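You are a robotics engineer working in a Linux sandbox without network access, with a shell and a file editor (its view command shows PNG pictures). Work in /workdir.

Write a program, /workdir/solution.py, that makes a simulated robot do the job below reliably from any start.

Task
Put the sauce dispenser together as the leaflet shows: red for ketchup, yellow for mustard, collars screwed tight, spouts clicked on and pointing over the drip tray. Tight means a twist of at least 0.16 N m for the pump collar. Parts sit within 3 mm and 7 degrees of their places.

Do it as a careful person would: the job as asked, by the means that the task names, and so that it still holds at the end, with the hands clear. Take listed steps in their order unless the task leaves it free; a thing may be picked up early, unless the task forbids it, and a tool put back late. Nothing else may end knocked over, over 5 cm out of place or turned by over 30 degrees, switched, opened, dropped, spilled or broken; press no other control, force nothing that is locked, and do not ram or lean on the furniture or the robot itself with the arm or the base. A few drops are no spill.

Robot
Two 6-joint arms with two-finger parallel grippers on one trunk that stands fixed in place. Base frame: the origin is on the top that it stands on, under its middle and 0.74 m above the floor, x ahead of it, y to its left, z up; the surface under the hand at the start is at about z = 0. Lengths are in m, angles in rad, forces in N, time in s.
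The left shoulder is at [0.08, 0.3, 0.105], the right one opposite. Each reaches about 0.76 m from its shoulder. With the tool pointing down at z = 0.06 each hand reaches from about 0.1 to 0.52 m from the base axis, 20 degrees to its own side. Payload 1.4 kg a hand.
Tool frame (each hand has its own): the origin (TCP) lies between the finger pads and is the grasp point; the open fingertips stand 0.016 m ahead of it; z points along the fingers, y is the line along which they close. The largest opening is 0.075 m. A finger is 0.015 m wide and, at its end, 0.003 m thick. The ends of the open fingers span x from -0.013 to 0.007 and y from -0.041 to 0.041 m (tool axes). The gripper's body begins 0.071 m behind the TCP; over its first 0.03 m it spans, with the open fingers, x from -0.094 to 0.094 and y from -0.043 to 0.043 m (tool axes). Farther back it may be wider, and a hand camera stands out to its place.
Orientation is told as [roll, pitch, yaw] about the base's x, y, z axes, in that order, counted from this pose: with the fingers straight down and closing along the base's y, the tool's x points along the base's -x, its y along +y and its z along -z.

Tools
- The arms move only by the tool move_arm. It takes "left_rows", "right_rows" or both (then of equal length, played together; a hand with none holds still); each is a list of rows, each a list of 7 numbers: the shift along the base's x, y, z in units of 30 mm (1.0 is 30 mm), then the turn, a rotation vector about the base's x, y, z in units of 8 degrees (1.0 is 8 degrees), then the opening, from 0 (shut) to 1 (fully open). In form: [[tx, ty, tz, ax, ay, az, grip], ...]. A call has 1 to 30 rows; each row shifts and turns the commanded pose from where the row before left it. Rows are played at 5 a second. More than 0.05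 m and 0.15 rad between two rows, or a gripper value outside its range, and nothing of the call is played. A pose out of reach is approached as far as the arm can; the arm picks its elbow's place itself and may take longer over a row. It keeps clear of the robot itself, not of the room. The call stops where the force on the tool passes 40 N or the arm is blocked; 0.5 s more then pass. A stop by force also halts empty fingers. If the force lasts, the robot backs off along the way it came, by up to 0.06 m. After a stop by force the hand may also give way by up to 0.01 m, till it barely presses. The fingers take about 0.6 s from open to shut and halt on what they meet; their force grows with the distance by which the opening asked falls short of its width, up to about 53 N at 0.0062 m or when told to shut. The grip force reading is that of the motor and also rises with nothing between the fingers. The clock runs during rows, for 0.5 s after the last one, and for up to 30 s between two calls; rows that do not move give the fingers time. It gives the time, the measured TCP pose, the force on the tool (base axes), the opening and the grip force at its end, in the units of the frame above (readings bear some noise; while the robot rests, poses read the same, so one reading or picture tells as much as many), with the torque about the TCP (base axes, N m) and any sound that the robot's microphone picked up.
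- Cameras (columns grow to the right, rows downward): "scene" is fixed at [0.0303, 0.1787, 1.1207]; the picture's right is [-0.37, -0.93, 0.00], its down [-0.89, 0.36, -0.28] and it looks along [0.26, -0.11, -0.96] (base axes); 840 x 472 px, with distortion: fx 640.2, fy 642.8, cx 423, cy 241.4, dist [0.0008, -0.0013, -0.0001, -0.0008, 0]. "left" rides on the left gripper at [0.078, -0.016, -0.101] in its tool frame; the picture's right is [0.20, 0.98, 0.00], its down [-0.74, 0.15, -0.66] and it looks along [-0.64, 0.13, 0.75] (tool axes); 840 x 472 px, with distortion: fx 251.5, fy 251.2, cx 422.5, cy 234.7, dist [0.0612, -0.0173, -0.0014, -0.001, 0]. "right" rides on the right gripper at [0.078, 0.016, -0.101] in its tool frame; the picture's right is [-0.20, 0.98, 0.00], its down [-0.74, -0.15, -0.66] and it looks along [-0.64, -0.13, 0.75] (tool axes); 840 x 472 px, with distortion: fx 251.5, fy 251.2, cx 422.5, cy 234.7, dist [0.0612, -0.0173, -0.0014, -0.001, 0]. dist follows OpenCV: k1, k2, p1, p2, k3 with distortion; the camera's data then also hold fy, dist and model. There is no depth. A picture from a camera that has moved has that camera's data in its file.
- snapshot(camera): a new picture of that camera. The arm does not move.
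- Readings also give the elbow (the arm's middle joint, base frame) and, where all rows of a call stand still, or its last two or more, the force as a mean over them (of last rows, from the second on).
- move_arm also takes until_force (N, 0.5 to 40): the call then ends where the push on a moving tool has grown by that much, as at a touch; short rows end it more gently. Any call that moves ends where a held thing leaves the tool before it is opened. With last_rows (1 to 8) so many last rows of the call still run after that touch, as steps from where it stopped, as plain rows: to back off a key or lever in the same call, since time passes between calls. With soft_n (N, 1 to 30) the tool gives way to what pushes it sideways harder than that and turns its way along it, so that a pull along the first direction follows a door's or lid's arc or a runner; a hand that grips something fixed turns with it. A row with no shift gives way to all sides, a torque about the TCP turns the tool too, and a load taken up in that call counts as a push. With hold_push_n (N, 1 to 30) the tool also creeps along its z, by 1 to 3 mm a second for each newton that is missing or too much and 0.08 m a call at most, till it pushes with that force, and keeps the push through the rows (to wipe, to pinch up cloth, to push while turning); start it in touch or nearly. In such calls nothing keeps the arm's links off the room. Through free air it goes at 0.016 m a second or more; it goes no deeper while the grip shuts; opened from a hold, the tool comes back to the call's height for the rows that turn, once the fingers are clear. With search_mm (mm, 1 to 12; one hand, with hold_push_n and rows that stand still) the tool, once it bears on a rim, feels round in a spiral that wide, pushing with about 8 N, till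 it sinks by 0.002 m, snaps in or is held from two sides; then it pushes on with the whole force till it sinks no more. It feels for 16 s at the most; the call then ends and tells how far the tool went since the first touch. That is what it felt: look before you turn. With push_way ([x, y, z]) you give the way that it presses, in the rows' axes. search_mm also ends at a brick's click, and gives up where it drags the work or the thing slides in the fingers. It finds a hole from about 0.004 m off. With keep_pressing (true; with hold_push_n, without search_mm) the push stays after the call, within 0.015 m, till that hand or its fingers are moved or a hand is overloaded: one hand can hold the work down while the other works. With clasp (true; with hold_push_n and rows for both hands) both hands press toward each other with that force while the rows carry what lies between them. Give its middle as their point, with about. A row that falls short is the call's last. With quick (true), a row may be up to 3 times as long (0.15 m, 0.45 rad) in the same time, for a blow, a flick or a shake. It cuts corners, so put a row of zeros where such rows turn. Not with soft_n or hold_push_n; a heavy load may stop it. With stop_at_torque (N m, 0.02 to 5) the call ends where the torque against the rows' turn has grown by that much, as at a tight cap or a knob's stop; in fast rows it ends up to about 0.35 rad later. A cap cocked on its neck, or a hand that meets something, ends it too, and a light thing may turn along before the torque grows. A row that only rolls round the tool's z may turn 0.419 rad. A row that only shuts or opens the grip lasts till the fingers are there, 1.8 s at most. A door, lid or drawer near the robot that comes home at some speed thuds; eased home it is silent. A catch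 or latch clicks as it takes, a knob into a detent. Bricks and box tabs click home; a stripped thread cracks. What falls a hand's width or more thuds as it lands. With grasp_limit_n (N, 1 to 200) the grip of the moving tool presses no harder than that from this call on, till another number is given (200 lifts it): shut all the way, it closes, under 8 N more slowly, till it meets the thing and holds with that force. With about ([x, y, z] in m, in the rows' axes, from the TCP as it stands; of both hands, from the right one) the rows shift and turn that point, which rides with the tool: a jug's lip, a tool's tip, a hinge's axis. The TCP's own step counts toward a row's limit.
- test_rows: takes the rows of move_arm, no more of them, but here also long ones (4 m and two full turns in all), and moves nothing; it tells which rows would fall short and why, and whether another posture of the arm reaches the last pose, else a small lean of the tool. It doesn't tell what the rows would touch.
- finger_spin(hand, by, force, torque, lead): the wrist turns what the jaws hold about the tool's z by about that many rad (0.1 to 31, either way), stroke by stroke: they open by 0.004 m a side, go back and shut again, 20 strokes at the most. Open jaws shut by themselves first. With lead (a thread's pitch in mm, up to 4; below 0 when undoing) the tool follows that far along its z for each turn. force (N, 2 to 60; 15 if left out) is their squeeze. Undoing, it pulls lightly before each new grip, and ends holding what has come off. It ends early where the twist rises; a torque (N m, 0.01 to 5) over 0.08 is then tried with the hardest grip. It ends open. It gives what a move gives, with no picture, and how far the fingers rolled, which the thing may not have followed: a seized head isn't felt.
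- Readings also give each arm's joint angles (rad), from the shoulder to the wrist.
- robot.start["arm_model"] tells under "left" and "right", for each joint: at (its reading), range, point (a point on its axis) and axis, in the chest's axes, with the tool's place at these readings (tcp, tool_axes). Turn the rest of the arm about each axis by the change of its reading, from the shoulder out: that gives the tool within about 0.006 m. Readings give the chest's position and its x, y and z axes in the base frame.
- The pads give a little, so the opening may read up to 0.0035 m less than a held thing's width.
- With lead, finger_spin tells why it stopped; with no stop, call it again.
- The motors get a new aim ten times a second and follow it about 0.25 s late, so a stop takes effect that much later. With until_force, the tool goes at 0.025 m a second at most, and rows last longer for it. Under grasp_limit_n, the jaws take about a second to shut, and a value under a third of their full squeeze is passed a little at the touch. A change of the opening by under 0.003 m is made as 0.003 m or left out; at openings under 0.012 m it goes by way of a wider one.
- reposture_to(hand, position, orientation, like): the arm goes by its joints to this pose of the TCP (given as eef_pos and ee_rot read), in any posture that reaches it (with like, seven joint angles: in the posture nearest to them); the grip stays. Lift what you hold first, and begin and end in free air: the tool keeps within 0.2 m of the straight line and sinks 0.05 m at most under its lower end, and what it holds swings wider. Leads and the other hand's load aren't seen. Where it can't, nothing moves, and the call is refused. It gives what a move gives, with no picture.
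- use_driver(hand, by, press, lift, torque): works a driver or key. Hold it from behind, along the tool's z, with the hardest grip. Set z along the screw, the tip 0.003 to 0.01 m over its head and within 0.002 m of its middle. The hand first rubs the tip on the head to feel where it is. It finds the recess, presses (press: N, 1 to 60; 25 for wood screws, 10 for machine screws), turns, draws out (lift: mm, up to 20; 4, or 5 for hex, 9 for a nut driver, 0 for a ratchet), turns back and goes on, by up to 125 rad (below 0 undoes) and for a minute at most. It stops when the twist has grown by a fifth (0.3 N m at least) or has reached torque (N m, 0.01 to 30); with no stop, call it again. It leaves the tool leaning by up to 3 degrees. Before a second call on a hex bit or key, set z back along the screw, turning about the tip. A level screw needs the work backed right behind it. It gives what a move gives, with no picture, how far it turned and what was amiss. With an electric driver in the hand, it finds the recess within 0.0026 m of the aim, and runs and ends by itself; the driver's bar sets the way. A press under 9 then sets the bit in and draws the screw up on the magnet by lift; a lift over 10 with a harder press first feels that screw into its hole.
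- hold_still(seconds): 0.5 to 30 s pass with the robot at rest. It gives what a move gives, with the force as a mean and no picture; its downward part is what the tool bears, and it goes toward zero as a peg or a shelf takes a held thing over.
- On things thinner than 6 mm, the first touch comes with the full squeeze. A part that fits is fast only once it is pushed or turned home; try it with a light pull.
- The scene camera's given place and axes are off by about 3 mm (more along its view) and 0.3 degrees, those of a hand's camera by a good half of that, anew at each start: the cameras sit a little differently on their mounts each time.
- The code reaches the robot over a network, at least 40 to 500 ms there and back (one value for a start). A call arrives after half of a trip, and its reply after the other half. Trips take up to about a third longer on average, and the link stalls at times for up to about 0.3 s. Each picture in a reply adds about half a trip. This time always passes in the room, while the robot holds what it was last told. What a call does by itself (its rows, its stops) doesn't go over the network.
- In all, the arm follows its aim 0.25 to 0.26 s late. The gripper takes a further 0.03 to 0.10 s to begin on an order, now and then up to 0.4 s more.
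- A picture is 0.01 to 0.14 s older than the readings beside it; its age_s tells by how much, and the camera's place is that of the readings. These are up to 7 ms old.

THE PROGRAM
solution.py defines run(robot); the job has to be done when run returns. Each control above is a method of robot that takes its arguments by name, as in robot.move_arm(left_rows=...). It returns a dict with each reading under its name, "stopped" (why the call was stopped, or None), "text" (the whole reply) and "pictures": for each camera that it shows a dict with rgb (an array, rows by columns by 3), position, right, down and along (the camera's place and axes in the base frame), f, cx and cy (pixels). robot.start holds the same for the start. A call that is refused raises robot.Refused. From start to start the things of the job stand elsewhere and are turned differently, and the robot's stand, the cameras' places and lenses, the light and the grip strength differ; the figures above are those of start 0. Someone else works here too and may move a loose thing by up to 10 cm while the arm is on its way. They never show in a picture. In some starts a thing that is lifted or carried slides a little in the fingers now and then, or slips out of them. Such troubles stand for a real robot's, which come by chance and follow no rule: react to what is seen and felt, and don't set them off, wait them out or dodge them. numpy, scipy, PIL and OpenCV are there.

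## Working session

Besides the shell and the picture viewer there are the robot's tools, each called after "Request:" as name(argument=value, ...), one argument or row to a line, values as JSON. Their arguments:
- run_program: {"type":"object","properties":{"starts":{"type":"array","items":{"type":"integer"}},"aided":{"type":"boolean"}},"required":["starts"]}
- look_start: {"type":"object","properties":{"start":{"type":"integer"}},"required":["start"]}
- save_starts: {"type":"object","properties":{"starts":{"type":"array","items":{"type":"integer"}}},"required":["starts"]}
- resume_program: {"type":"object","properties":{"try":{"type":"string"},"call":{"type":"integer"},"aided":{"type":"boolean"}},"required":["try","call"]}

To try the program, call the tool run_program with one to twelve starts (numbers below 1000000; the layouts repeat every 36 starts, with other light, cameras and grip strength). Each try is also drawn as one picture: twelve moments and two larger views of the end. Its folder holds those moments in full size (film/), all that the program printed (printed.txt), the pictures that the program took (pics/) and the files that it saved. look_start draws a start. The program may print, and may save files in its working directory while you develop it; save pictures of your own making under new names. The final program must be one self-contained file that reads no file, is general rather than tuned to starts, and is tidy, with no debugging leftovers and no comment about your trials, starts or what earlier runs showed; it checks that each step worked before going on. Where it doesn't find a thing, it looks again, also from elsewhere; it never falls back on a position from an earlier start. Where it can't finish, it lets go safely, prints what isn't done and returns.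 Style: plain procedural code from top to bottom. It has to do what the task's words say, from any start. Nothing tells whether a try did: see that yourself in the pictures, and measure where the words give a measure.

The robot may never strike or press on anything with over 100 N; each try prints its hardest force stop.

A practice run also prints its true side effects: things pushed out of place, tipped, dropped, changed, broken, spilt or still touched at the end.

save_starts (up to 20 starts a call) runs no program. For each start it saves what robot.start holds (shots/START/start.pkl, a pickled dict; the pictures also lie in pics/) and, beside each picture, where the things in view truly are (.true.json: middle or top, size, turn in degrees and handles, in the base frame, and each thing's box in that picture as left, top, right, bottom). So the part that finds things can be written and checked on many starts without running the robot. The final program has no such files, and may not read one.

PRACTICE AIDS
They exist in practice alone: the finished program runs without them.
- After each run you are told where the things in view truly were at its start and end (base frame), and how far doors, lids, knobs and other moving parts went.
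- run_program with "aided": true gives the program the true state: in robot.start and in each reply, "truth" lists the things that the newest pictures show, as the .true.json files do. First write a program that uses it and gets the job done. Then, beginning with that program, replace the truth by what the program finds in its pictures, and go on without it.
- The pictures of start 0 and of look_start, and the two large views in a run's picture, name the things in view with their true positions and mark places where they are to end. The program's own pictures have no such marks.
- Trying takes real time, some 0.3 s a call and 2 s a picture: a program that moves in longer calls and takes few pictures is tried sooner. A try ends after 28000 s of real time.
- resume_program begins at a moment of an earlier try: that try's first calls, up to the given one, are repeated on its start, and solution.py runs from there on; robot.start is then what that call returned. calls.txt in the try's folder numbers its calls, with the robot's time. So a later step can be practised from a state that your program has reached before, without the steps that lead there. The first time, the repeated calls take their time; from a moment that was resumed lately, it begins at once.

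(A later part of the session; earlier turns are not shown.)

```bash
cd /workdir && sed -n 1,345p src/j_handle*
```

```text
# ---------------------------------------------------------------- picking up and setting down

class Setback(Exception):
    """Something didn't go as planned; the step is taken up again."""


def need(condition, trouble):
    if not condition:
        raise Setback(trouble)


def go_to(hand, tool):
    """Travels to a tool pose. What pictures told of the arm's error doesn't hold there."""
    S.slack[hand] = np.eye(4)
    take_readings(S.reply)
    arrived = travel(hand, joints_for(hand, tool))
    if S.held[hand]:
        need(holding(hand), f"the {S.held[hand].kind} slipped out of the fingers")
    need(arrived, "no free way for the arm")


def add_slack(view, correction):
    """Corrects where the picture's camera, and with it the hand, is believed to be."""
    hand = view.camera
    S.slack[hand], view.T = correction @ S.slack[hand], correction @ view.T
    if S.held[hand]:
        S.held[hand].T = correction @ S.held[hand].T


def see_loose(hand, thing, lift=1.5):
    """Finds the thing in the hand's picture. Gives how far from its supposed place it is.

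    lift: by how many mm the hand's height over the table is in doubt.
    """
    view = look(hand)
    find_nozzle(view, thing)
    before, floor = thing.T, lowest(thing)
    if on_dispenser(thing) and thing.kind != "ball":
        score = match = fit_near(view, thing, before, before, [3, 3, 3, 3, 3, 2 if thing.kind in HEADINGS else 0.01])
    else:
        mask_known([view], thing)
        middle, fits = middle_of(thing), []
        for angle in (0, np.pi) if lying(before) and thing.kind != "spring" else (0,):
            start = shift(*middle) @ turn("z", angle) @ shift(*-middle) @ before
            thing.T = climb([view], thing, start)
            fits.append((fit_resting(view, thing, start, lift) - 0.1 * bool(angle), thing.T))
        match, thing.T = max(fits, key=lambda fit: fit[0])
        score = evidence([view], thing, thing.T)[0]
        level = shift(z=floor - lowest(thing))
        add_slack(view, level)
        thing.T = level @ thing.T
    log("  loose", thing.kind, round(score, 2), round(match, 2), difference(thing.T, before)[:3] / MM, "err", terr(thing))  #DEV
    mark("loose", view)  #DEV
    if score + match < 0.45 or match < 0.3 and thing.kind not in SHINY:
        S.ghosts.append((thing.kind, before[:3, 3]))
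        lose(thing)
        raise Setback(f"the {thing.kind} is no longer where it was")
    return norm(thing.T[:3, 3] - before[:3, 3])


def holding(hand):
    return S.opening[hand] > max(PARTS[S.held[hand].kind].width - 5 * MM, 0.8 * MM)


def fit_held(view):
    """The pose near the believed one that lays the held part best over the picture, and how well it does."""
    thing, tool = S.held[view.camera], tool_now(view.camera)
    along = np.cross(tool[:3, 1], thing.T[:3, 2])
    grip = pose(tool[:3, 3], np.array([along, tool[:3, 1], np.cross(along, tool[:3, 1])]).T / [norm(along), 1, norm(along)])
    believed, fits = thing.T, []
    for drop in (0,) if thing.kind == "tray" else (0, 3, 6, 10):
        thing.T = shift(z=-drop * MM) @ believed
        motion, match = refit(view, [thing], grip, PARTS[thing.kind].slop, np.zeros(6), 0 if drop or thing.kind in SHINY else 0.5)
        fits.append((motion @ thing.T, match - bool(drop) * (0.15 if thing.kind in SHINY else 0.04)))
    thing.T = believed
    return max(fits, key=lambda fit: fit[1])


def check_held(view, just_lifted=False):
    """Measures how the part sits in the fingers. Later on, it counts as slid only if that fits the picture clearly better."""
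    thing, tool = S.held[view.camera], tool_now(view.camera)
    need(holding(view.camera), f"the {thing.kind} slipped out of the fingers")
    find_nozzle(view, thing)
    thing.in_hand, before = inv(tool) @ thing.T, refine(view, [thing], tool, [0.3] * 6, reaches=(2, 2))[1]
    for gain in (-1 if just_lifted else 0.1, 0.04, 0.04):
        T, match = fit_held(view)
        D.held = f"held {before:.2f} {match:.2f} {difference(T @ inv(thing.in_hand), tool) / [MM, MM, MM, DEG, DEG, DEG]}" if gain != 0.04 else D.held  #DEV
        if match < before + gain:
            break
        log("    slid?", round(before, 2), round(match, 2), difference(T, thing.T) / [MM, MM, MM, DEG, DEG, DEG]) if gain > 0 else mark("held", view)  #DEV
        thing.T, thing.in_hand, before = T, inv(tool) @ T, match
    need(before > 0.3, f"the {thing.kind} doesn't sit in the fingers as it should")


def touch_table(hand):
    """Feels for the table with the fingertips, and corrects the hand's believed height by it."""
    tips = np.vstack([(FINGER_HULLS[0][:4] + [0, S.opening[hand] / 2, 0]) * [1, side, 1] for side in (-1, 1)])

    def height():
        return apply(tool_now(hand), tips)[:, 2].min()

    D.sunk = []  #DEV
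    if not sink(hand, lambda: height() < -8 * MM) and height() < 5 * MM:
        log("  touched", D.sunk, round(height() / MM, 1), "slack", round(S.slack[hand][2, 3] / MM, 1))  #DEV
        S.slack[hand] = shift(z=-height()) @ S.slack[hand]


def squeezed(hand, thing, hold):
    """The thing's pose in the tool's frame once the pads have centred it and laid it flat."""
    in_hand = inv(tool_now(hand)) @ thing.T
    grip = shift(*(in_hand @ hold)[:3, 3])
    twist = np.cross((in_hand @ hold)[:3, 1], [0, 1, 0]) * (thing.kind != "ball")
    twist -= in_hand[:3, 2] * (twist @ in_hand[:3, 2]) * (thing.kind != "tray")
    return nudged(grip, np.r_[0, -grip[1, 3], 0, twist]) @ inv(grip) @ in_hand


def lift_clear(hand):
    """Lifts what the hand holds off the table, or out of its place in the dispenser."""
    thing = S.held[hand]
    rise = approach_height(thing.kind) - thing.T[2, 3] if lowest(thing) > 20 * MM else 0
    return glide(hand, shift(z=max(rise, LIFT)) @ tool_now(hand))


def close_in(hand, goal):
    """Brings the open hand to the goal or, if something such as the table holds it up, to just over the goal."""
    for rise in np.array([0, 2.5, 5]) * MM:
        miss = settle(hand, shift(z=rise) @ goal)
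        log("  miss", difference(goal, tool_now(hand))[:3] / MM)  #DEV
        if miss < 4 * MM:
            return True
        glide(hand, shift(z=16 * MM) @ goal)
    return False


def pick(plan):
    """Takes the thing and lifts it. Its frame is then the one that it is to have at the plan's goal."""
    hand, thing, how = plan.hand, plan.thing, PARTS[plan.thing.kind]
    hold, S.plan = inv(thing.T) @ plan.take, plan
    log("PICK", thing.kind, hand, round(plan.cost, 2), "tilt", round(np.arccos(-plan.take[2, 2]) / DEG), round(np.arccos(-plan.put[2, 2]) / DEG), "at", thing.T[:2, 3], "to", plan.goal[:3, 3], "lying" * int(lying(thing.T)))  #DEV
    make_way(hand, plan.take, plan.put)
    set_grip(hand, how.opening)
    away = inv(plan.take) @ stand_off(hand, plan.take, thing)
    go_to(hand, plan.take @ away)
    need(see_loose(hand, thing) < 20 * MM, f"the {thing.kind} has been moved")
    settle(hand, thing.T @ hold @ away, 4 * MM)
    need(glide(hand, thing.T @ hold @ shift(*away[:3, 3] / 15), 7 * MM), f"the hand can't get to the {thing.kind}")
    feel = thing.kind in SHINY and (thing.T @ hold)[2, 3] < 24 * MM and lowest(thing) < 3.5 * MM
    if feel:
        touch_table(hand)
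    need(see_loose(hand, thing, 0.01 if feel else 1.5) < 12 * MM, f"the {thing.kind} has been moved")
    need(close_in(hand, thing.T @ hold), f"the hand can't get to the {thing.kind}")
    set_grip(hand, 0, how.force)
    thing.in_hand, thing.state, S.held[hand] = squeezed(hand, thing, hold), "held", thing
    need(holding(hand) and S.opening[hand] < how.width + 4 * MM, f"the fingers missed the {thing.kind}")
    lift_clear(hand)
    need(holding(hand), f"the {thing.kind} slipped out of the fingers")
    if thing.kind != "ball":
        check_held(look(hand), just_lifted=True)
    log("  lifted", round(S.opening[hand] / MM, 1), D.held, "err", terr(thing))  #DEV
    thing.in_hand = thing.in_hand @ hold @ inv(plan.put) @ plan.goal
    take_readings(S.reply)


def sink(hand, done, steps=10):
    """Lets the hand down by the shoulder alone, a little at a time. True once done(), False if it meets something."""
    resync(hand)
    command, lever, stalls = S.q[hand] + DROOP, -jacobian(hand, np.zeros(3))[2, 1], 0
    for _ in range(steps):
        if done() or stalls == 2:
            break
        before = tool_now(hand)[2, 3]
        command[1] = S.q[hand][1] + DROOP[1] + FRICTION[1] + 0.011 + 0.008 * stalls
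        moved = send(hand, [command] * 2) and before - tool_now(hand)[2, 3] > lever * (0.003 + 0.003 * stalls)
        stalls = 0 if moved else stalls + 1 if S.synced[hand] else 2
        D.sunk.append(round(float(tool_now(hand)[2, 3] / MM), 1))  #DEV
    reached = done()
    relax(hand)
    return reached


def back_off(hand):
    return glide(hand, stand_off(hand, tool_now(hand))) or glide(hand, shift(z=BACK_OFF) @ tool_now(hand))


def let_go(hand):
    thing = S.held[hand]
    set_grip(hand, PARTS[thing.kind].opening)
    thing.state, S.held[hand] = "loose", None
    back_off(hand)


def set_down(hand, spot):
    thing = S.held[hand]
    go_to(hand, shift(z=LIFT) @ spot @ inv(thing.in_hand))
    if thing.kind != "ball":
        check_held(look(hand))
    over = shift(z=7 * MM) @ spot @ inv(thing.in_hand)
    glide(hand, over)
    settle(hand, over, 2 * MM)
    D.sunk = []  #DEV
    sink(hand, lambda: lowest(thing) < -8 * MM)
    log("  set down", D.sunk, thing.T[:3, 3])  #DEV
    let_go(hand)
    thing.T = nudged(spot, difference(thing.T, spot) * [1, 1, 0, 0, 0, 1])


def put_aside(hand):
    """Sets what the hand holds down on the table, as it is held."""
    thing = S.held[hand]
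    lift_clear(hand)
    ways = [(*ways_to_hold(hand, thing, spot, LIFT, inv(thing.in_hand)[None]), spot) for spot in free_spots(thing)]
    need(ways, f"no room to set the {thing.kind} down")
    cost, tool, spot = min(ways, key=lambda way: way[0][0])
    need(np.isfinite(cost[0]), f"no room to set the {thing.kind} down")
    thing.in_hand = inv(tool[0]) @ spot
    set_down(hand, spot)


# ---------------------------------------------------------------- fitting a part

def seat_of(kind, place):
    return PLACES[place] @ shift(z=PARTS[kind].seat)


def over_place(place, height):
    """The pose of the part that is being fitted, with its foot at that height."""
    return S.dispenser.T @ PLACES[place] @ shift(z=height) @ S.plan.aside


def fitted(kind, place):
    return next((t for t in S.things if t.state == "fitted" and t.kind == kind and t.place == place), None)


def past_held(view):
    """The picture without the pixels at and near what its hand holds."""
    thing, mask = S.held[view.camera], view.robot.astype(np.uint8)
    for pixels in silhouettes(view, thing.kind, thing.T) if thing else []:
        paint(mask, pixels)
    return SimpleNamespace(**{**vars(view), "robot": cv2.dilate(mask, np.ones((5, 5))) > 0})


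def take_bearings(hand, place, but=None):
    """Looks, and corrects the hand's believed pose by the dispenser in the picture."""
    view = look(hand)
    frame = S.dispenser.T @ PLACES[place] @ shift(z=0.1 * (place != "front"))
    undo = inv(S.slack[hand])
    add_slack(view, undo)
    marks = [S.dispenser] + [t for t in S.things if t.state == "fitted" and t.kind in ("barrel", "collar") and t is not but]
    motion, match = refit(past_held(view), marks, frame, [4, 4, 3, 0.5, 0.5, 0.7], difference(undo @ frame, frame))
    add_slack(view, inv(motion))
    D.bear = f"bear {match:.2f} {difference(motion @ frame, frame) / [MM, MM, MM, DEG, DEG, DEG]}"  #DEV
    if match < 0.45:
        mark("nobearing", view)  #DEV
        log(D.bear)  #DEV
        S.slack[hand] = np.eye(4)
        lose(S.dispenser)
        raise Setback("the dispenser is no longer where it was")
    return view


def find_rod(view, place):
    """Measures how the plunger leans in its barrel."""
    plunger, upright = fitted("plunger", place), S.dispenser.T @ seat_of("plunger", place)
    plunger.T = upright
    fit_near(view, plunger, upright, upright, [0.6, 0.6, 0.3, 1.5, 1.5, 0.01], 0.4)
    plunger.seat = inv(S.dispenser.T) @ plunger.T
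    log("  rod", (apply(plunger.T, np.array([0, 0, 0.08])) - apply(upright, np.array([0, 0, 0.08])))[:2] / MM, truth_of(plunger) and truth_of(plunger)["tilt"])  #DEV


def mouth_of(kind, place):
    """The pose in which a part just meets its place: over the barrel's bore, or over the top of the rod."""
    mouth = over_place(place, PARTS[kind].entry)
    if kind in ("collar", "spout"):
        mouth[:2, 3] = apply(fitted("plunger", place).T, POINTS["plunger"].max(0) * [0, 0, 1])[:2]
    return mouth


def sinking_slope(hand):
    """The way that the held part's foot takes when the shoulder alone moves, for each unit of height."""
    arc = jacobian(hand, S.held[hand].in_hand[:3, 3])[:3, 1]
    return arc / arc[2]


def line_up(hand, place, goal, capture):
    """Brings the held part to a little over the goal, from where the shoulder alone will take it there."""
    thing = S.held[hand]
    tilt, spin = {"tray": (0.06, 0.09), "spout": (0.015, 0.03)}.get(thing.kind, (0.015, 0.003))
    within = np.clip(0.35 * capture, 0.45 * MM, 1 * MM)

    def state():
        slope, weights = sinking_slope(hand), np.diag([1, 1, 0.2, tilt, tilt, spin])
        weights[:2, 2] = -slope[:2]
        over = shift(*slope * 4.5 * MM) @ goal
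        error = weights @ difference(over, thing.T)
        return over, weights, max(norm(error[:2]) / within, norm(error[2:]) / (0.9 * MM))

    trims = 0  #DEV
    for looks in range(8):
        view = take_bearings(hand, place)
        if thing.kind not in SHINY:
            check_held(view)
        if state()[2] < 1 + 0.1 * looks:
            break
        S.synced[hand] &= looks % 3 != 2
        for _ in range(4):
            over, weights, miss = state()
            if miss < 0.9:
                break
            trims += 1  #DEV
            if norm(over[:3, 3] - thing.T[:3, 3]) > 8 * MM:
                glide(hand, over @ inv(thing.in_hand))
            else:
                trim(hand, over @ inv(thing.in_hand), thing.in_hand[:3, 3], weights)
    mark("hover", view)  #DEV
    log("  lined", looks, trims, round(state()[2], 1), D.bear, D.held, "rel", rel_err(thing))  #DEV
    need(holding(hand), f"the {thing.kind} slipped out of the fingers")
    need(state()[2] < 3, f"the {thing.kind} can't be lined up")


def search(hand, width):
    """Feels round in a spiral till the held part sinks into its hole."""
    take_readings(S.robot.move_arm(**{hand + "_rows": [[0.0] * 6 + [S.grip[hand]]] * 5}, hold_push_n=5, search_mm=width, push_way=[0, 0, -1]))
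    S.command, S.synced = dict(S.q), dict.fromkeys(SIDE, False)


def come_down(hand, place, goal, capture):
    """Takes the held part straight over the goal and lines it up there."""
    thing = S.held[hand]
    if thing.kind == "collar":
        settle(hand, shift(z=thing.T[2, 3] - goal[2, 3]) @ goal @ inv(thing.in_hand), 3 * MM)
    glide(hand, shift(z=9 * MM) @ goal @ inv(thing.in_hand))
    line_up(hand, place, goal, capture)


def enter(hand, place, view, mouth, depth, capture):
    """Feels the held part into the mouth. Each miss narrows down how wrong the pictures are, and so the next aim."""
    thing = S.held[hand]
    random, spring = np.random.default_rng(len(S.failed)), thing.kind == "spring"
    ray = (mouth[:3, 3] - view.T[:3, 3]) / norm(mouth[:3, 3] - view.T[:3, 3])
    across, along = 0.7 + 0.3 * len(S.failed), 2.5 if spring else 1.3
    errors = (across * random.standard_t(4, (1500, 3)) + along * random.standard_t(4, (1500, 1)) * ray) * MM
    odds, aim = np.ones(len(errors)), np.zeros(3)
```

```bash
cd /workdir && sed -n 346,700p src/j_handle*
```

```text
    def inside():
        return thing.T[2, 3] < mouth[2, 3] + aim[2] - depth

    for misses in range(9):
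        log("  high", D.bear, D.held, "rel", rel_err(thing), "aim", aim / MM)  #DEV
        come_down(hand, place, shift(*aim) @ mouth, capture)
        D.sunk = []  #DEV
        above, slope = thing.T[:3, 3] - mouth[:3, 3], sinking_slope(hand)
        entered = sink(hand, inside)
        met = above + slope * (thing.T[2, 3] - mouth[2, 3] - above[2])
        log("  sunk", entered, D.sunk, (thing.T[:3, 3] - mouth[:3, 3]) / MM, met / MM)  #DEV
        if not entered and capture < 1.2 * MM and (misses > 3 or not spring):  # a search may twist a spring in the fingers
            search(hand, 4)
            entered = inside() and norm(thing.T[:2, 3] - mouth[:2, 3]) < 9 * MM
            log("  searched", entered, (thing.T[:3, 3] - mouth[:3, 3]) / MM, rel_err(thing))  #DEV
        if entered:
            return aim * [1, 1, 0]
        true = met + errors
        odds *= (0.1 + ramp(norm(true[:, :2], axis=1) / capture, 0.6, 1.2)) / (1 + ((true[:, 2] + 0.5 * MM) / (1.2 * MM)) ** 2) ** 2
        chances = (norm(errors[:300, None, :2] - errors[:, :2], axis=2) < capture) @ odds
        aim = -np.r_[errors[chances.argmax(), :2], odds @ errors[:, 2] / odds.sum()]
        glide(hand, shift(z=16 * MM) @ tool_now(hand))
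        check_held(take_bearings(hand, place))
    raise Setback(f"the {thing.kind} won't go into its place")


def lower(hand, goal):
    """Lowers the held part to the goal in short steps. Gives how far above it the part is stopped."""
    thing = S.held[hand]
    for _ in range(12):
        height = thing.T[2, 3] - goal[2, 3]
        step = min(height, 12 * MM)
        if height < 1.5 * MM:
            break
        glide(hand, shift(z=height - step) @ goal @ inv(thing.in_hand), 5 * MM)
        if thing.T[2, 3] - goal[2, 3] > height - 0.3 * step:
            break
    log("  lowered", (thing.T[:3, 3] - goal[:3, 3]) / MM, S.reply[hand + "_force"])  #DEV
    return thing.T[2, 3] - goal[2, 3]


def push_command(hand, point, force):
    """The change of the joint commands that makes a point of the tool push down with the force."""
    return -force * jacobian(hand, point)[2] / STIFFNESS


def lay_in(hand, place):
    """Feels the recess's rim with the tray, dips the corner by the fingers in, slides it against both walls and lays the tray flat."""
    tray, recess = S.held[hand], S.dispenser.T @ PLACES[place]
    outward = np.array([np.sign(inv(tray.in_hand)[0, 3]), -1, 1]) * MM
    corner = shift(*POINTS["tray"].max(0) * outward * [1, 1, 0] / MM)

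    def at(spot, pitch=0, roll=0):
        """The tray's pose with the corner so many mm toward the near wall, toward the front and over the table."""
        return recess @ shift(*spot * outward) @ corner @ turn("y", np.sign(outward[0]) * pitch * DEG) @ turn("x", roll * DEG) @ inv(corner)

    def spot_now():
        return (inv(recess @ corner) @ tray.T @ corner)[:3, 3] / outward

    def move(spot, slant=0):
        for _ in range(2):
            glide(hand, at(spot, 4 * slant, roll * slant) @ inv(tray.in_hand), 3 * MM)
        log("  slid", np.round(spot, 1), slant, spot_now().round(1), (difference(inv(recess) @ tray.T, np.eye(4))[3:] / DEG).round(1), S.reply[hand + "_force"])  #DEV

    def touch():
        D.sunk = []  #DEV
        sink(hand, lambda: spot_now()[2] < -4)
        mark("slid", look(hand)), log("  touch", D.sunk, spot_now().round(1), rel_err(tray), brief(truth_of(tray)))  #DEV
        return spot_now()[2]

    rolls = np.array([12, 9, 6])
    roll = max(rolls[np.isfinite(strain(hand, at([0, 3, 5], 4, rolls) @ inv(tray.in_hand), 0, tray))], default=3)
    for inward in ([-7, -4], [-11, -6], [-4, -2]):
        come_down(hand, place, at([-7, 6, PARTS["tray"].entry / MM]), PARTS["tray"].capture)
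        rim = touch()
        move([-7, 6, rim + 7])
        move([*inward, rim + 7], 1)
        move([*inward, rim - 8], 1)
        floor = spot_now()[2]
        for spot, slant in (([inward[0], 9, floor + 0.5], 1), ([9, 9, floor + 0.5], 1), ([8, 10, floor], 0.5), ([7, 9, floor - 1], 0)):
            move(spot, slant)
        if touch() < min(rim - 4, floor + 1.5):
            return
        glide(hand, shift(z=25 * MM) @ tool_now(hand))
        check_held(take_bearings(hand, place))
    raise Setback("the tray won't go into its recess")


def lean_back(hand, seat, in_hand):
    """Leans a fitted spout back before it is let go: its weight rights the rod from there, but not from a lean to the front."""
    for _ in range(2):
        glide(hand, seat @ shift(y=3 * MM) @ turn("x", -3 * DEG) @ inv(in_hand), 4 * MM)
    log("  leant", difference(tool_now(hand) @ in_hand, seat) / [MM, MM, MM, DEG, DEG, DEG], S.reply[hand + "_force"])  #DEV


def click_on(hand, place):
    """Presses the spout straight down, harder and harder, till it clicks."""
    spout, snaps = S.held[hand], S.snaps
    for force in (3, 6, 9, 12, 15, 18, 21, 25, 29):
        resync(hand)
        goal = joints_for(hand, over_place(place, spout.T[2, 3] - 3 * MM) @ inv(spout.in_hand))
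        send(hand, leading(hand, [goal]) + push_command(hand, spout.in_hand[:3, 3], force))
        log("  press", force, S.reply[hand + "_force"], round(spout.T[2, 3] / MM, 1), (difference(spout.T, over_place(place, 0))[[0, 1, 3, 4]] / [MM, MM, DEG, DEG]).round(1))  #DEV
        if S.snaps > snaps:
            break
    relax(hand)
    need(S.snaps > snaps, "the spout doesn't click on")
    lean_back(hand, over_place(place, PARTS["spout"].seat), spout.in_hand)


def check_seated(hand, thing, place):
    """Looks whether the part that was let go is in its place."""
    view = take_bearings(hand, place)
    if thing.kind in SHINY:
        barrel = fitted("barrel", place)
        match = refine(view, [barrel], barrel.T, [0.5] * 6, reaches=(2, 2))[1]
        log("  mouth", round(match, 2), D.bear)  #DEV
        mark("seated", view)  #DEV
        need(match > 0.4, f"the {thing.kind} didn't drop into the barrel")
        return
    thing.T = over_place(place, PARTS[thing.kind].seat + 9 * MM * (thing.kind == "collar"))
    find_nozzle(view, thing)
    start, (tilt, most) = thing.T, {"collar": (5, 6), "tray": (1, 6)}.get(thing.kind, (2, 4))
    match = fit_near(view, thing, start, start, [1.5, 1.5, 3, tilt, tilt, 2 if thing.kind in HEADINGS else 0.01])
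    off = difference(thing.T, start)
    log("  seated", round(match, 2), off / [MM, MM, MM, DEG, DEG, DEG], D.bear, brief(truth_of(thing)))  #DEV
    mark("seated", view)  #DEV
    rise = (apply(thing.T, POINTS[thing.kind]) - apply(start, POINTS[thing.kind]))[:, 2].max()
    need(match > 0.4 and norm(off[:2]) < 4 * MM and rise < most * MM, f"the {thing.kind} isn't in its place")


def fit(hand, place):
    thing = S.held[hand]
    how = PARTS[thing.kind]
    go_to(hand, over_place(place, approach_height(thing.kind)) @ inv(thing.in_hand))
    view = take_bearings(hand, place)
    if thing.kind != "ball":
        check_held(view)
    if thing.kind == "collar":
        find_rod(view, place)
    mark("high", view)  #DEV
    if thing.kind == "tray":
        lay_in(hand, place)
    elif thing.kind == "ball":
        come_down(hand, place, over_place(place, how.entry), how.capture)
    else:
        aim = enter(hand, place, view, mouth_of(thing.kind, place), 6.5 * MM, how.capture)
        if thing.kind == "collar":
            aim = enter(hand, place, view, over_place(place, BARREL_MOUTH), 5 * MM, 0.8 * MM)
        need(lower(hand, shift(*aim) @ over_place(place, how.release)) < 8 * MM, f"the {thing.kind} jams")
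    if thing.kind == "spout":
        click_on(hand, place)
    let_go(hand)
    if thing.kind in SHINY:
        thing.T = over_place(place, how.seat)
    check_seated(hand, thing, place)
    if thing.kind != "collar":
        thing.T = over_place(place, how.seat)
    thing.state, thing.place, thing.seat = "fitted", place, inv(S.dispenser.T) @ thing.T


# ---------------------------------------------------------------- screwing a collar down

SCREW_OPENING, PITCH = 68 * MM, 3 * MM


def plan_strokes(collar, place):
    """The hand, the hold and the angles about the neck that give a long stroke."""
    angles, best = np.arange(-360, 360, 5) * DEG, None
    low, high = (S.dispenser.T @ seat_of("collar", place) @ shift(z=z) @ turn("z", angles[:72]) for z in (0, 11 * MM))
    for hand in SIDE:
        for hold in PARTS["collar"].holds[::2]:
            cost = np.max([strain(hand, tools, SCREW_OPENING, collar) for tools in (low @ hold, high @ hold)], axis=0)
            cost = np.tile(cost, 2)
            for count in (25, 21, 17, 13, 9, 6):
                worst = np.lib.stride_tricks.sliding_window_view(cost, count).max(1)
                total = worst.min() + 25 / count + 0.5 * np.arccos(-hold[2, 2]) ** 2
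                if np.isfinite(total) and (best is None or total < best.cost):
                    best = SimpleNamespace(cost=total, hand=hand, hold=hold, angles=angles[worst.argmin():][:count])
    need(best, "no hand can turn the collar")
    return best


def is_tight(hand, hold, idle):
    """Twists the collar with the full grip. True if it resists well beyond the idle torque of a free stroke."""
    set_grip(hand, 0)
    for _ in range(5):
        before = tool_now(hand)
        neck = shift(*(before @ inv(hold))[:3, 3])
        resync(hand)
        if not send(hand, leading(hand, joints_for(hand, neck @ turn("z", [-0.055]) @ inv(neck) @ before))):
            break
        gave, twist = -difference(tool_now(hand), before)[5], S.reply[hand + "_torque"][2]
        log("  twist", round(gave, 3), twist, idle)  #DEV
        if twist > max(idle, 0.1) + 0.3:
            return True
        if gave > 0.04 and twist < idle + 0.1:
            break
    return False


def screw_down(place):
    """Turns the collar clockwise in strokes. The light grip is a clutch: it slips rather than strip the thread."""
    collar = fitted("collar", place)
    plan = plan_strokes(collar, place)
    hand, angles = plan.hand, plan.angles
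    log("SCREW", hand, round(np.arccos(-plan.hold[2, 2]) / DEG), angles[[0, -1]] / DEG, round(plan.cost, 2))  #DEV
    seat = S.dispenser.T @ seat_of("collar", place)

    def upright():
        return shift(z=max(collar.T[2, 3] - seat[2, 3], 0)) @ seat

    def tools(angles):
        return upright() @ turn("z", angles) @ plan.hold

    def measure():
        view, before = take_bearings(hand, place, collar), collar.T
        match = fit_near(view, collar, upright(), upright(), [0.5, 0.5, 2, 1, 1, 0.01])
        mark("screw", view)  #DEV
        log("  collar", round(match, 2), round((collar.T[2, 3] - seat[2, 3]) / MM, 1), D.bear[:9], brief(truth_of(collar)))  #DEV
        collar.T = collar.T if match > 0.35 else before
        collar.seat = inv(S.dispenser.T) @ collar.T
        need(match > 0.35, "the collar can't be seen on its neck")
        find_rod(view, place)
        return collar.T[2, 3] - seat[2, 3]

    make_way(hand, *tools(angles))
    set_grip(hand, SCREW_OPENING)
    half = len(angles) // 2
    go_to(hand, stand_off(hand, tools(angles[half]), collar))
    measure()
    need(glide(hand, tools(angles[half])), "the hand can't get to the collar")
    back, smooth, tight, idle = angles[half:], True, False, []
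    for stroke in range(int(2000 * DEG / np.ptp(angles))):
        follow(hand, joints_for(hand, tools(back[1::2])))
        if stroke % 3 == 0:
            settle(hand, tools(angles[-1]), 3 * MM)
            measure()
        settle(hand, tools(angles[-1]), 1.5 * MM)
        set_grip(hand, 0, 12)
        need(abs(S.opening[hand] - PARTS["collar"].width) < 5 * MM, "the fingers missed the collar")
        if not smooth or collar.T[2, 3] - seat[2, 3] < 2.5 * MM:
            tight = is_tight(hand, plan.hold, np.median(idle or 0.1))
            if tight:
                break
            set_grip(hand, 0, 12)
        resync(hand)
        smooth = send(hand, leading(hand, joints_for(hand, tools(angles[-2::-1]))) + push_command(hand, np.zeros(3), 3))
        idle.append(S.reply[hand + "_torque"][2])
        smooth = smooth and idle[-1] < 0.2
        log("  stroke", round(S.reply[hand + "_grasp_force"], 1), S.reply[hand + "_torque"], S.reply[hand + "_force"])  #DEV
        relax(hand)
        set_grip(hand, SCREW_OPENING)
        collar.T, back = shift(z=-PITCH * np.ptp(angles) / (2 * np.pi)) @ collar.T, angles
    relax(hand)
    set_grip(hand, SCREW_OPENING)
    follow(hand, joints_for(hand, tools(angles[-2:half - 1:-1] if tight else angles[1:half + 1])))
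    back_off(hand)
    need(tight and measure() < 4 * MM, "the collar isn't screwed down tight")
    collar.T, collar.seat = seat, seat_of("collar", place)


# ---------------------------------------------------------------- aiming a spout

def views_onto(part):
    """Pictures that may show a fitted part, with bearings taken: the scene camera's, then the hands' from place after place."""
    for hand in SIDE:
        park(hand)
    view = look("scene")
    motion, match = refine(view, [S.dispenser], S.dispenser.T, [3, 3, 0.1, 0.1, 0.1, 2])
    if match > 0.45:
        view.T = inv(motion) @ view.T
        yield view
    for hand in sorted(SIDE, key=lambda hand: abs(norm(part.T[:3, 3] - base_of(hand)) - 0.45)):
        S.slack[hand] = np.eye(4)
        for q in lookouts(hand, middle_of(part)):
            if travel(hand, q):
                yield take_bearings(hand, part.place)
        park(hand)


def measure_aim(spout):
    """By what angle a fitted spout is turned from pointing straight over the tray."""
    seat = S.dispenser.T @ seat_of("spout", spout.place)
    for view in views_onto(spout):
        before = spout.T
        seen = find_nozzle(view, spout) > 0.3 and fit_near(view, spout, spout.T, spout.T, [1.5, 1.5, 1, 0.5, 0.5, 4]) > 0.55
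        angle, spout.T = heading(inv(seat) @ spout.T), before
        log("  aim", view.camera, seen, round(angle / DEG, 1), brief(truth_of(spout)), brief(truth_of(S.dispenser))), mark("aim", view)  #DEV
        if seen:
            spout.T, spout.seat = seat @ turn("z", angle), seat_of("spout", spout.place) @ turn("z", angle)
            return angle
    raise Setback("the spout can't be seen on its rod")


def turn_spout(spout, angle):
    """Turns a fitted spout by the angle, or as far as a hand can in one hold."""
    take, plans = options(spout, spout.T, 0), []
    for most in (30, 20, 12, 6):
        goal = spout.T @ turn("z", np.clip(angle, -most * DEG, most * DEG))
        plans.append(cheapest(spout, take, options(spout, goal, 0), goal))
        plans[-1].cost += 10 * max(abs(angle) - most * DEG, 0)
    plan = S.plan = min(plans, key=lambda plan: plan.cost)
    hand, opening = plan.hand, PARTS["spout"].opening
    need(np.isfinite(plan.cost), "no hand can turn the spout")
    log("TURN", hand, round(plan.cost, 2), round(np.arccos(-plan.take[2, 2]) / DEG), round(angle / DEG, 1), round(heading(inv(spout.T) @ plan.goal) / DEG))  #DEV
    make_way(hand, plan.take, plan.put)
    set_grip(hand, opening)
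    go_to(hand, stand_off(hand, plan.take, spout))
    for _ in range(2):
        take_bearings(hand, spout.place)
        miss = settle(hand, plan.take)
    need(miss < 3.5 * MM, "the hand can't get to the spout")
    set_grip(hand, 0, 25)
    glide(hand, plan.put, 4 * MM)
    settle(hand, plan.put, tries=2)
    log("  turned", difference(tool_now(hand), plan.put) / [MM, MM, MM, DEG, DEG, DEG], S.reply[hand + "_force"], S.reply[hand + "_torque"])  #DEV
    lean_back(hand, plan.goal, inv(plan.put) @ plan.goal)
    set_grip(hand, opening)
    spout.T = plan.goal
    back_off(hand)


def aim_spouts():
    """Turns the fitted spouts on their rods till they point over the tray."""
    spouts = [thing for thing in S.things if thing.state == "fitted" and thing.kind == "spout"]
    for _ in range(8):
        angle, spout = max(((measure_aim(spout), spout) for spout in spouts), key=lambda aim: abs(aim[0]))
        if abs(angle) < 3.5 * DEG:
            return
        turn_spout(spout, -angle)
    raise Setback("a spout doesn't point over the tray")
```

```bash
cd /workdir && cat src/k_job* && cat dev.py && cat rp.py && cat ed.py
```

```text
# ---------------------------------------------------------------- the job

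STEPS = [("tray", "front")] + [(kind, place) for kind in ("barrel", "ball", "spring", "plunger", "collar", "spout")
                               for place in ("red", "yellow")]


def still_missing():
    return [thing for thing in S.missing if thing.kind != "rest"]


def scene_views():
    """Pictures of the scene camera with the arms parked in two ways, so that they hide nothing in both."""
    views = []
    for swing in (-0.15, 1.0):
        for hand in SIDE:
            park(hand, (swing, swing + 0.3, swing - 0.3))
        views.append(look("scene"))
        mark("scene", views[-1])  #DEV
    return views


def look_around(views):
    """Looks all round both arms with the hand cameras till nothing is missing."""
    for swing in (0, -0.8, 0.8, -1.6, 1.6, -2.2):
        for hand in SIDE:
            if still_missing() and park(OTHER[hand]):
                stations = [q for out in (0.28, 0.18) for q in lookout(hand, swing * SIDE[hand], out, 0.25, 20)]
                views += pictures_from(hand, stations, 1)
                mark("around", views[-1])  #DEV
                update_map(views)


def map_afresh(views, things):
    """Looks again for the given things, now that the cameras' places are better known, and for all that is missing."""
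    for thing in largest_first(things):
        lose(thing, may_lie=False)
        look_for(views, thing)
    update_map(views)
    map_room(views)
    log("MAP", [(t.kind, terr(t)) for t in S.things if terr(t) is None or norm(terr(t)[:2]) > 7], "missing", [t.kind for t in S.missing])  #DEV


def survey():
    """Maps the table and calibrates the arms: roughly from afar, then well from near the dispenser."""
    views = [view_of("scene", S.robot.start["pictures"]["scene"])]
    for hand in SIDE:
        travel(hand, np.r_[S.q[hand][0], TUCKED[1:]])
    views += scene_views()
    map_afresh(views, [])
    calibrate(views, panorama)
    map_afresh(views, loose())
    if not loose("dispenser"):
        look_around(views)
    need(loose("dispenser"), "the dispenser is nowhere to be seen")
    calibrate(views, lambda hand: lookouts(hand, middle_of(S.dispenser)))
    map_afresh(views, loose("ball") + loose("spring"))
    look_around(views)
    map_room(views)
    for view in views:  #DEV
        mark("survey", view)  #DEV


def find_again():
    """Looks for what has gone missing: from above, from near where it was last seen, and all round."""
    views = scene_views()
    for thing in still_missing():
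        place = middle_of(thing) * [1, 1, 0]
        hand = min(SIDE, key=lambda hand: abs(norm(place - base_of(hand)) - 0.35))
        if thing.may_lie and park(OTHER[hand]):
            views += pictures_from(hand, lookouts(hand, place), 3)
    update_map(views)
    for view in views[2:]:  #DEV
        mark("again", view)  #DEV
    look_around(views)
    for thing in S.missing:
        thing.sought = True
    return views


def parts_for(kind, place):
    return [thing for thing in loose(kind) if thing.colour in (None, place)]


def look_harder(views, kind, place):
    """Seeks a part in each picture by itself, as pictures that disagree blur a small thing; at last also where it was ruled out."""
    for ghosts in (S.ghosts, []):
        S.ghosts = ghosts
        for some in (views, views[:2], *([view] for view in views)):
            for thing in [thing for thing in S.missing if thing.kind == kind and thing.colour in (None, place)][:1]:
                look_for(some, thing)
            if parts_for(kind, place):
                return


def bring(kind, place):
    """Picks up a part for the place, by way of a spot on the table if need be. Gives the hand that has it."""
    for _ in range(4):
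        views = [look("scene")]
        forget_moved(views)
        if any(thing.kind in (kind, "dispenser") or not thing.sought for thing in still_missing()):
            views = find_again()
        if not parts_for(kind, place):
            look_harder(views, kind, place)
        need(parts_for(kind, place), f"the {kind} is nowhere to be seen")
        need(loose("dispenser"), "the dispenser is nowhere to be seen")
        S.slack = {hand: np.eye(4) for hand in SIDE}
        plan = plan_move(parts_for(kind, place), place)
        need(np.isfinite(plan.cost), f"no hand can reach the {kind}")
        pick(plan)
        if plan.direct:
            return plan.hand
        set_down(plan.hand, plan.goal)
    raise Setback(f"no hand can bring the {kind} to its place")


def recover():
    """Leaves both hands empty and clear of things."""
    for hand in SIDE:
        thing = S.held[hand]
        if thing and holding(hand):
            attempt(put_aside, hand)
        if S.held[hand]:
            let_go(hand)
            lose(thing)
        elif clearance(hand, S.q[hand][None], S.opening[hand])[0] < 15 * MM:
            set_grip(hand, S.opening[hand] + 15 * MM * (S.grip[hand] == 0))
            back_off(hand)


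def attempt(action, *arguments):
    """True if the action gets done."""
    try:
        action(*arguments)
        return True
    except (Setback, S.robot.Refused, np.linalg.LinAlgError) as trouble:
        print("Setback:", trouble)
        log("SETBACK", trouble)  #DEV
        return False


def do_step(kind, place):
    if not fitted(kind, place):
        fit(bring(kind, place), place)
    if kind == "collar":
        screw_down(place)
    if kind == "spout":
        aim_spouts()


def carry_out(kind, place):
    """Does one step. After a setback it is tried again, by preference with another hold."""
    S.failed = []
    for _ in range(8):
        S.plan = None
        if attempt(do_step, kind, place):
            log("DONE", kind, place)  #DEV
            return True
        S.failed += [S.plan] if S.plan else []
        attempt(recover)
    return False


def run(robot):
    begin(robot)
    steps = list(STEPS)
    if attempt(survey):
        checkpoint(steps)  #DEV
        while steps and carry_out(*steps[0]):
            steps.pop(0)
            checkpoint(steps)  #DEV
    for hand in SIDE:
        park(hand)
    print("Not done: " + ", ".join(f"{kind} ({place})" for kind, place in steps) if steps else "The dispenser is put together.")


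# ================================================================ DEV
import sys as _sys, pickle as _pickle, copy as _copy, time as _time, traceback as _tb, os as _os
np.set_printoptions(precision=3, suppress=True, linewidth=200)
D = SimpleNamespace(held='', bear='', sunk=[], points=[], cands=[], found=lambda t, f: log('  found', t.kind, t.colour, np.round(sorted([x[0] for x in f])[::-1][:4], 2), t.T[:2, 3], 'err', terr(t)), calls=[], truth={}, out=None, views=[], n=0, t0=_time.process_time())
KIND = {'sauce dispenser': 'dispenser', 'drip tray': 'tray', 'pump barrel': 'barrel', 'valve ball': 'ball', 'pump spring': 'spring',
        'pump plunger': 'plunger', 'pump collar': 'collar', 'pump spout': 'spout', 'ball rest': 'rest'}


def log(*a):
    print(f"[{D.n} {getattr(S, 'reply', {}).get('time', 0):.0f}s]", *a, file=D.out or _sys.stdout, flush=True)


class Rec:
    def __init__(self, robot):
        self.r, self.start, self.Refused = robot, robot.start, robot.Refused
        D.calls.append(('start', {}, robot.start))
        D.truth = robot.start.get('truth')

    def __getattr__(self, name):
        def call(**kw):
            try:
                r = getattr(self.r, name)(**kw)
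            except self.Refused as e:
                log('REFUSED', name, e); D.calls.append((name, kw, str(e)))
                raise
            D.n += 1
            std = ('time', 'left_', 'right_', 'chest', 'stops so far', 'left joints', 'right joints', 'truth')
            note = ' | '.join(l for l in r['text'].split('\n') if not l.startswith(std))
            if name != 'snapshot' and (note or r['stopped']):
                log('  NOTE', name, r['stopped'], note[:400])
            if r.get('truth') and name == 'snapshot':
                D.truth = r['truth']
            slim = dict(r)
            if r.get('pictures'):
                slim['pictures'] = {c: {k: (v if k != 'rgb' else D.n) for k, v in p.items()} for c, p in r['pictures'].items()}
            D.calls.append((name, kw, slim))
            return r
        return call


def true_things(truth=None):
    out = []
    for t in truth or D.truth or []:
        if t['name'] in KIND:
            k = KIND[t['name']]
            T = shift(*t['centre'][:2], t['foot_top_z'][0]) @ turn('z', t['yaw'] * DEG)
            out.append((k, T @ shift(y=0.035) if k == 'spout' else T, t))
    return out


def truth_of(thing):
    c = [(norm(np.array(t['centre']) - middle_of(thing)), T, t) for k, T, t in true_things() if k == thing.kind]
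    return min(c, key=lambda x: x[0])[2] if c else None


def brief(t):
    return t and (t['name'], t['centre'], t['yaw'], t['tilt'], t['foot_top_z'])


def mark(tag, view):
    """Keeps the program's belief at a picture, for drawing it later."""
    D.views.append(dict(tag=tag, n=view.n, camera=view.camera, T=view.T.copy(), f=view.f, centre=view.centre, dist=view.dist,
                        things=_copy.deepcopy(S.things), q=dict(S.q), opening=dict(S.opening), calibration=dict(S.calibration),
                        robot=np.packbits(view.robot), truth=D.truth, grip=dict(S.grip), held={h: bool(t) for h, t in S.held.items()},
                        extra={k: _copy.deepcopy(getattr(S, k)) for k in ('scene_error', 'slack')}))


def terr(thing):
    t = truth_of(thing)
    if not t:
        return None
    e = (middle_of(thing) - t['centre']) / MM
    if thing.kind in HEADINGS:
        period = 360 if thing.kind in ('spout', 'dispenser') else 180
        e = np.r_[e, (heading(thing.T) / DEG - t['yaw'] + period / 2) % period - period / 2]
    return e.round(1)


def rel_err(thing):
    e, d = terr(thing), terr(S.dispenser)
    return None if e is None or d is None else ((e[:3] - d[:3]).round(1), truth_of(thing)['tilt'])


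def checkpoint(steps):
    state = {k: v for k, v in vars(S).items() if k not in ('robot', 'reply')}
    state['room'] = np.packbits(S.room == 0)
    D.points.append((D.n, list(steps), _copy.deepcopy(state)))
    dump()


def dump():
    _pickle.dump(dict(calls=D.calls, views=D.views, points=D.points, first=getattr(D, 'first', None)), open('log.pkl', 'wb'))


_run = run


def run(robot):
    D.out = open('dbg.txt', 'w')
    robot = Rec(robot)
    try:
        if RESUME:
            resumed(robot, *RESUME)
        else:
            _run(robot)
    except Exception:
        log(_tb.format_exc())
        print(_tb.format_exc()[-600:])
    log('cpu', round(_time.process_time() - D.t0), 'rss', __import__('resource').getrusage(0).ru_maxrss // 1000)
    dump()


def resume(robot, run, n):
    """Takes up the state that an earlier try had at its checkpoint at call n."""
    lg = _pickle.load(open(f'/workdir/runs/{run}/log.pkl', 'rb'))
    D.first = lg.get('first') or lg['calls'][0][2]
    _, steps, state = [p for p in lg['points'] if p[0] == n][0]
    S.failed = []
    vars(S).update(state)
    for t in S.things + S.missing:
        vars(t).setdefault('sought', False)
    set_room(np.unpackbits(state['room']).reshape(MAP_SIZE) > 0)
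    D.n, S.robot = n, robot
    take_readings(robot.start)
    return steps


def resumed(robot, run, n, then=None):
    steps = resume(robot, run, n)
    if then:
        return globals()[then](steps)
    while steps and carry_out(*steps[0]):
        steps.pop(0)
        checkpoint(steps)
    for hand in SIDE:
        park(hand)
    print('left', steps)
"""Offline replay of a try's survey pictures."""
from show import *
def shots(run):
    lg=logof(run); begin(RS(lg['calls'][0][2])); D.truth=lg['calls'][0][2].get('truth')
    out=[(0,'scene',lg['calls'][0][2],lg['calls'][0][2])]; last=lg['calls'][0][2]
    for c in lg['calls'][1:]:
        if not isinstance(c[2],dict): continue
        if 'left_ee_rot' in c[2]: last=c[2]
        if c[0]=='snapshot':
            cam=c[1]['camera']; out.append((c[2]['pictures'][cam]['rgb'],cam,c[2],last))
    return out
def mkview(run,s):
    n,cam,rep,last=s; take_readings(last); D.n=n
    p=dict(rep['pictures'][cam]); p['rgb']=rgb_of(run,n,cam); v=view_of(cam,p); v.rgb=p['rgb']
    for t in rep.get('truth') or []:
        if not any(t['name']==u['name'] and norm(np.subtract(t['centre'],u['centre']))<.01 for u in D.truth): D.truth=D.truth+[t]
    return v
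def stages(run):
    """Pictures of the first and second calibration (by the log's call numbers)."""
    ns=[int(l.split()[0][1:]) for l in open(f'runs/{run}/dbg.txt') if '] calibration' in l]
    sh=shots(run)
    return sh[:3],[s for s in sh[3:] if s[0]<=ns[0]],[s for s in sh[3:] if len(ns)>1 and ns[0]<s[0]<=ns[1]]
def cal(run,views,shs):
    for hand in SIDE:
        views+=[mkview(run,s) for s in shs if s[1]==hand]
        S.calibration[hand]=guess_wrist(hand,[v for v in views if v.camera==hand])
    m=adjust_all(views,(10,7,5,3,2,2)); print('cal',np.round(m,2))
def offline(run,upto=2):
    a,b,c=stages(run); D.found=lambda t,f:0
    views=[mkview(run,s) for s in a]; map_afresh(views,[])
    cal(run,views,b); map_afresh(views,loose())
    if upto>1 and c: cal(run,views,c); map_afresh(views,loose('ball')+loose('spring'))
    return views
def sub(f,a,b,n=1):
    import glob
    f=glob.glob('/workdir/src/'+f+'*')[0] if not f.endswith('.py') else '/workdir/'+f
    s=open(f).read(); assert s.count(a)==n,(f,a,s.count(a)); open(f,'w').write(s.replace(a,b))
def cut(f,a,b,new):
    """Replaces from a up to (not including) b; b None: to the end."""
    import glob
    f=glob.glob('/workdir/src/'+f+'*')[0] if not f.endswith('.py') else '/workdir/'+f
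    s=open(f).read(); assert s.count(a)==1,(f,a,s.count(a)); i=s.index(a); j=len(s) if b is None else s.index(b,i+1)
    open(f,'w').write(s[:i]+new+s[j:])
```

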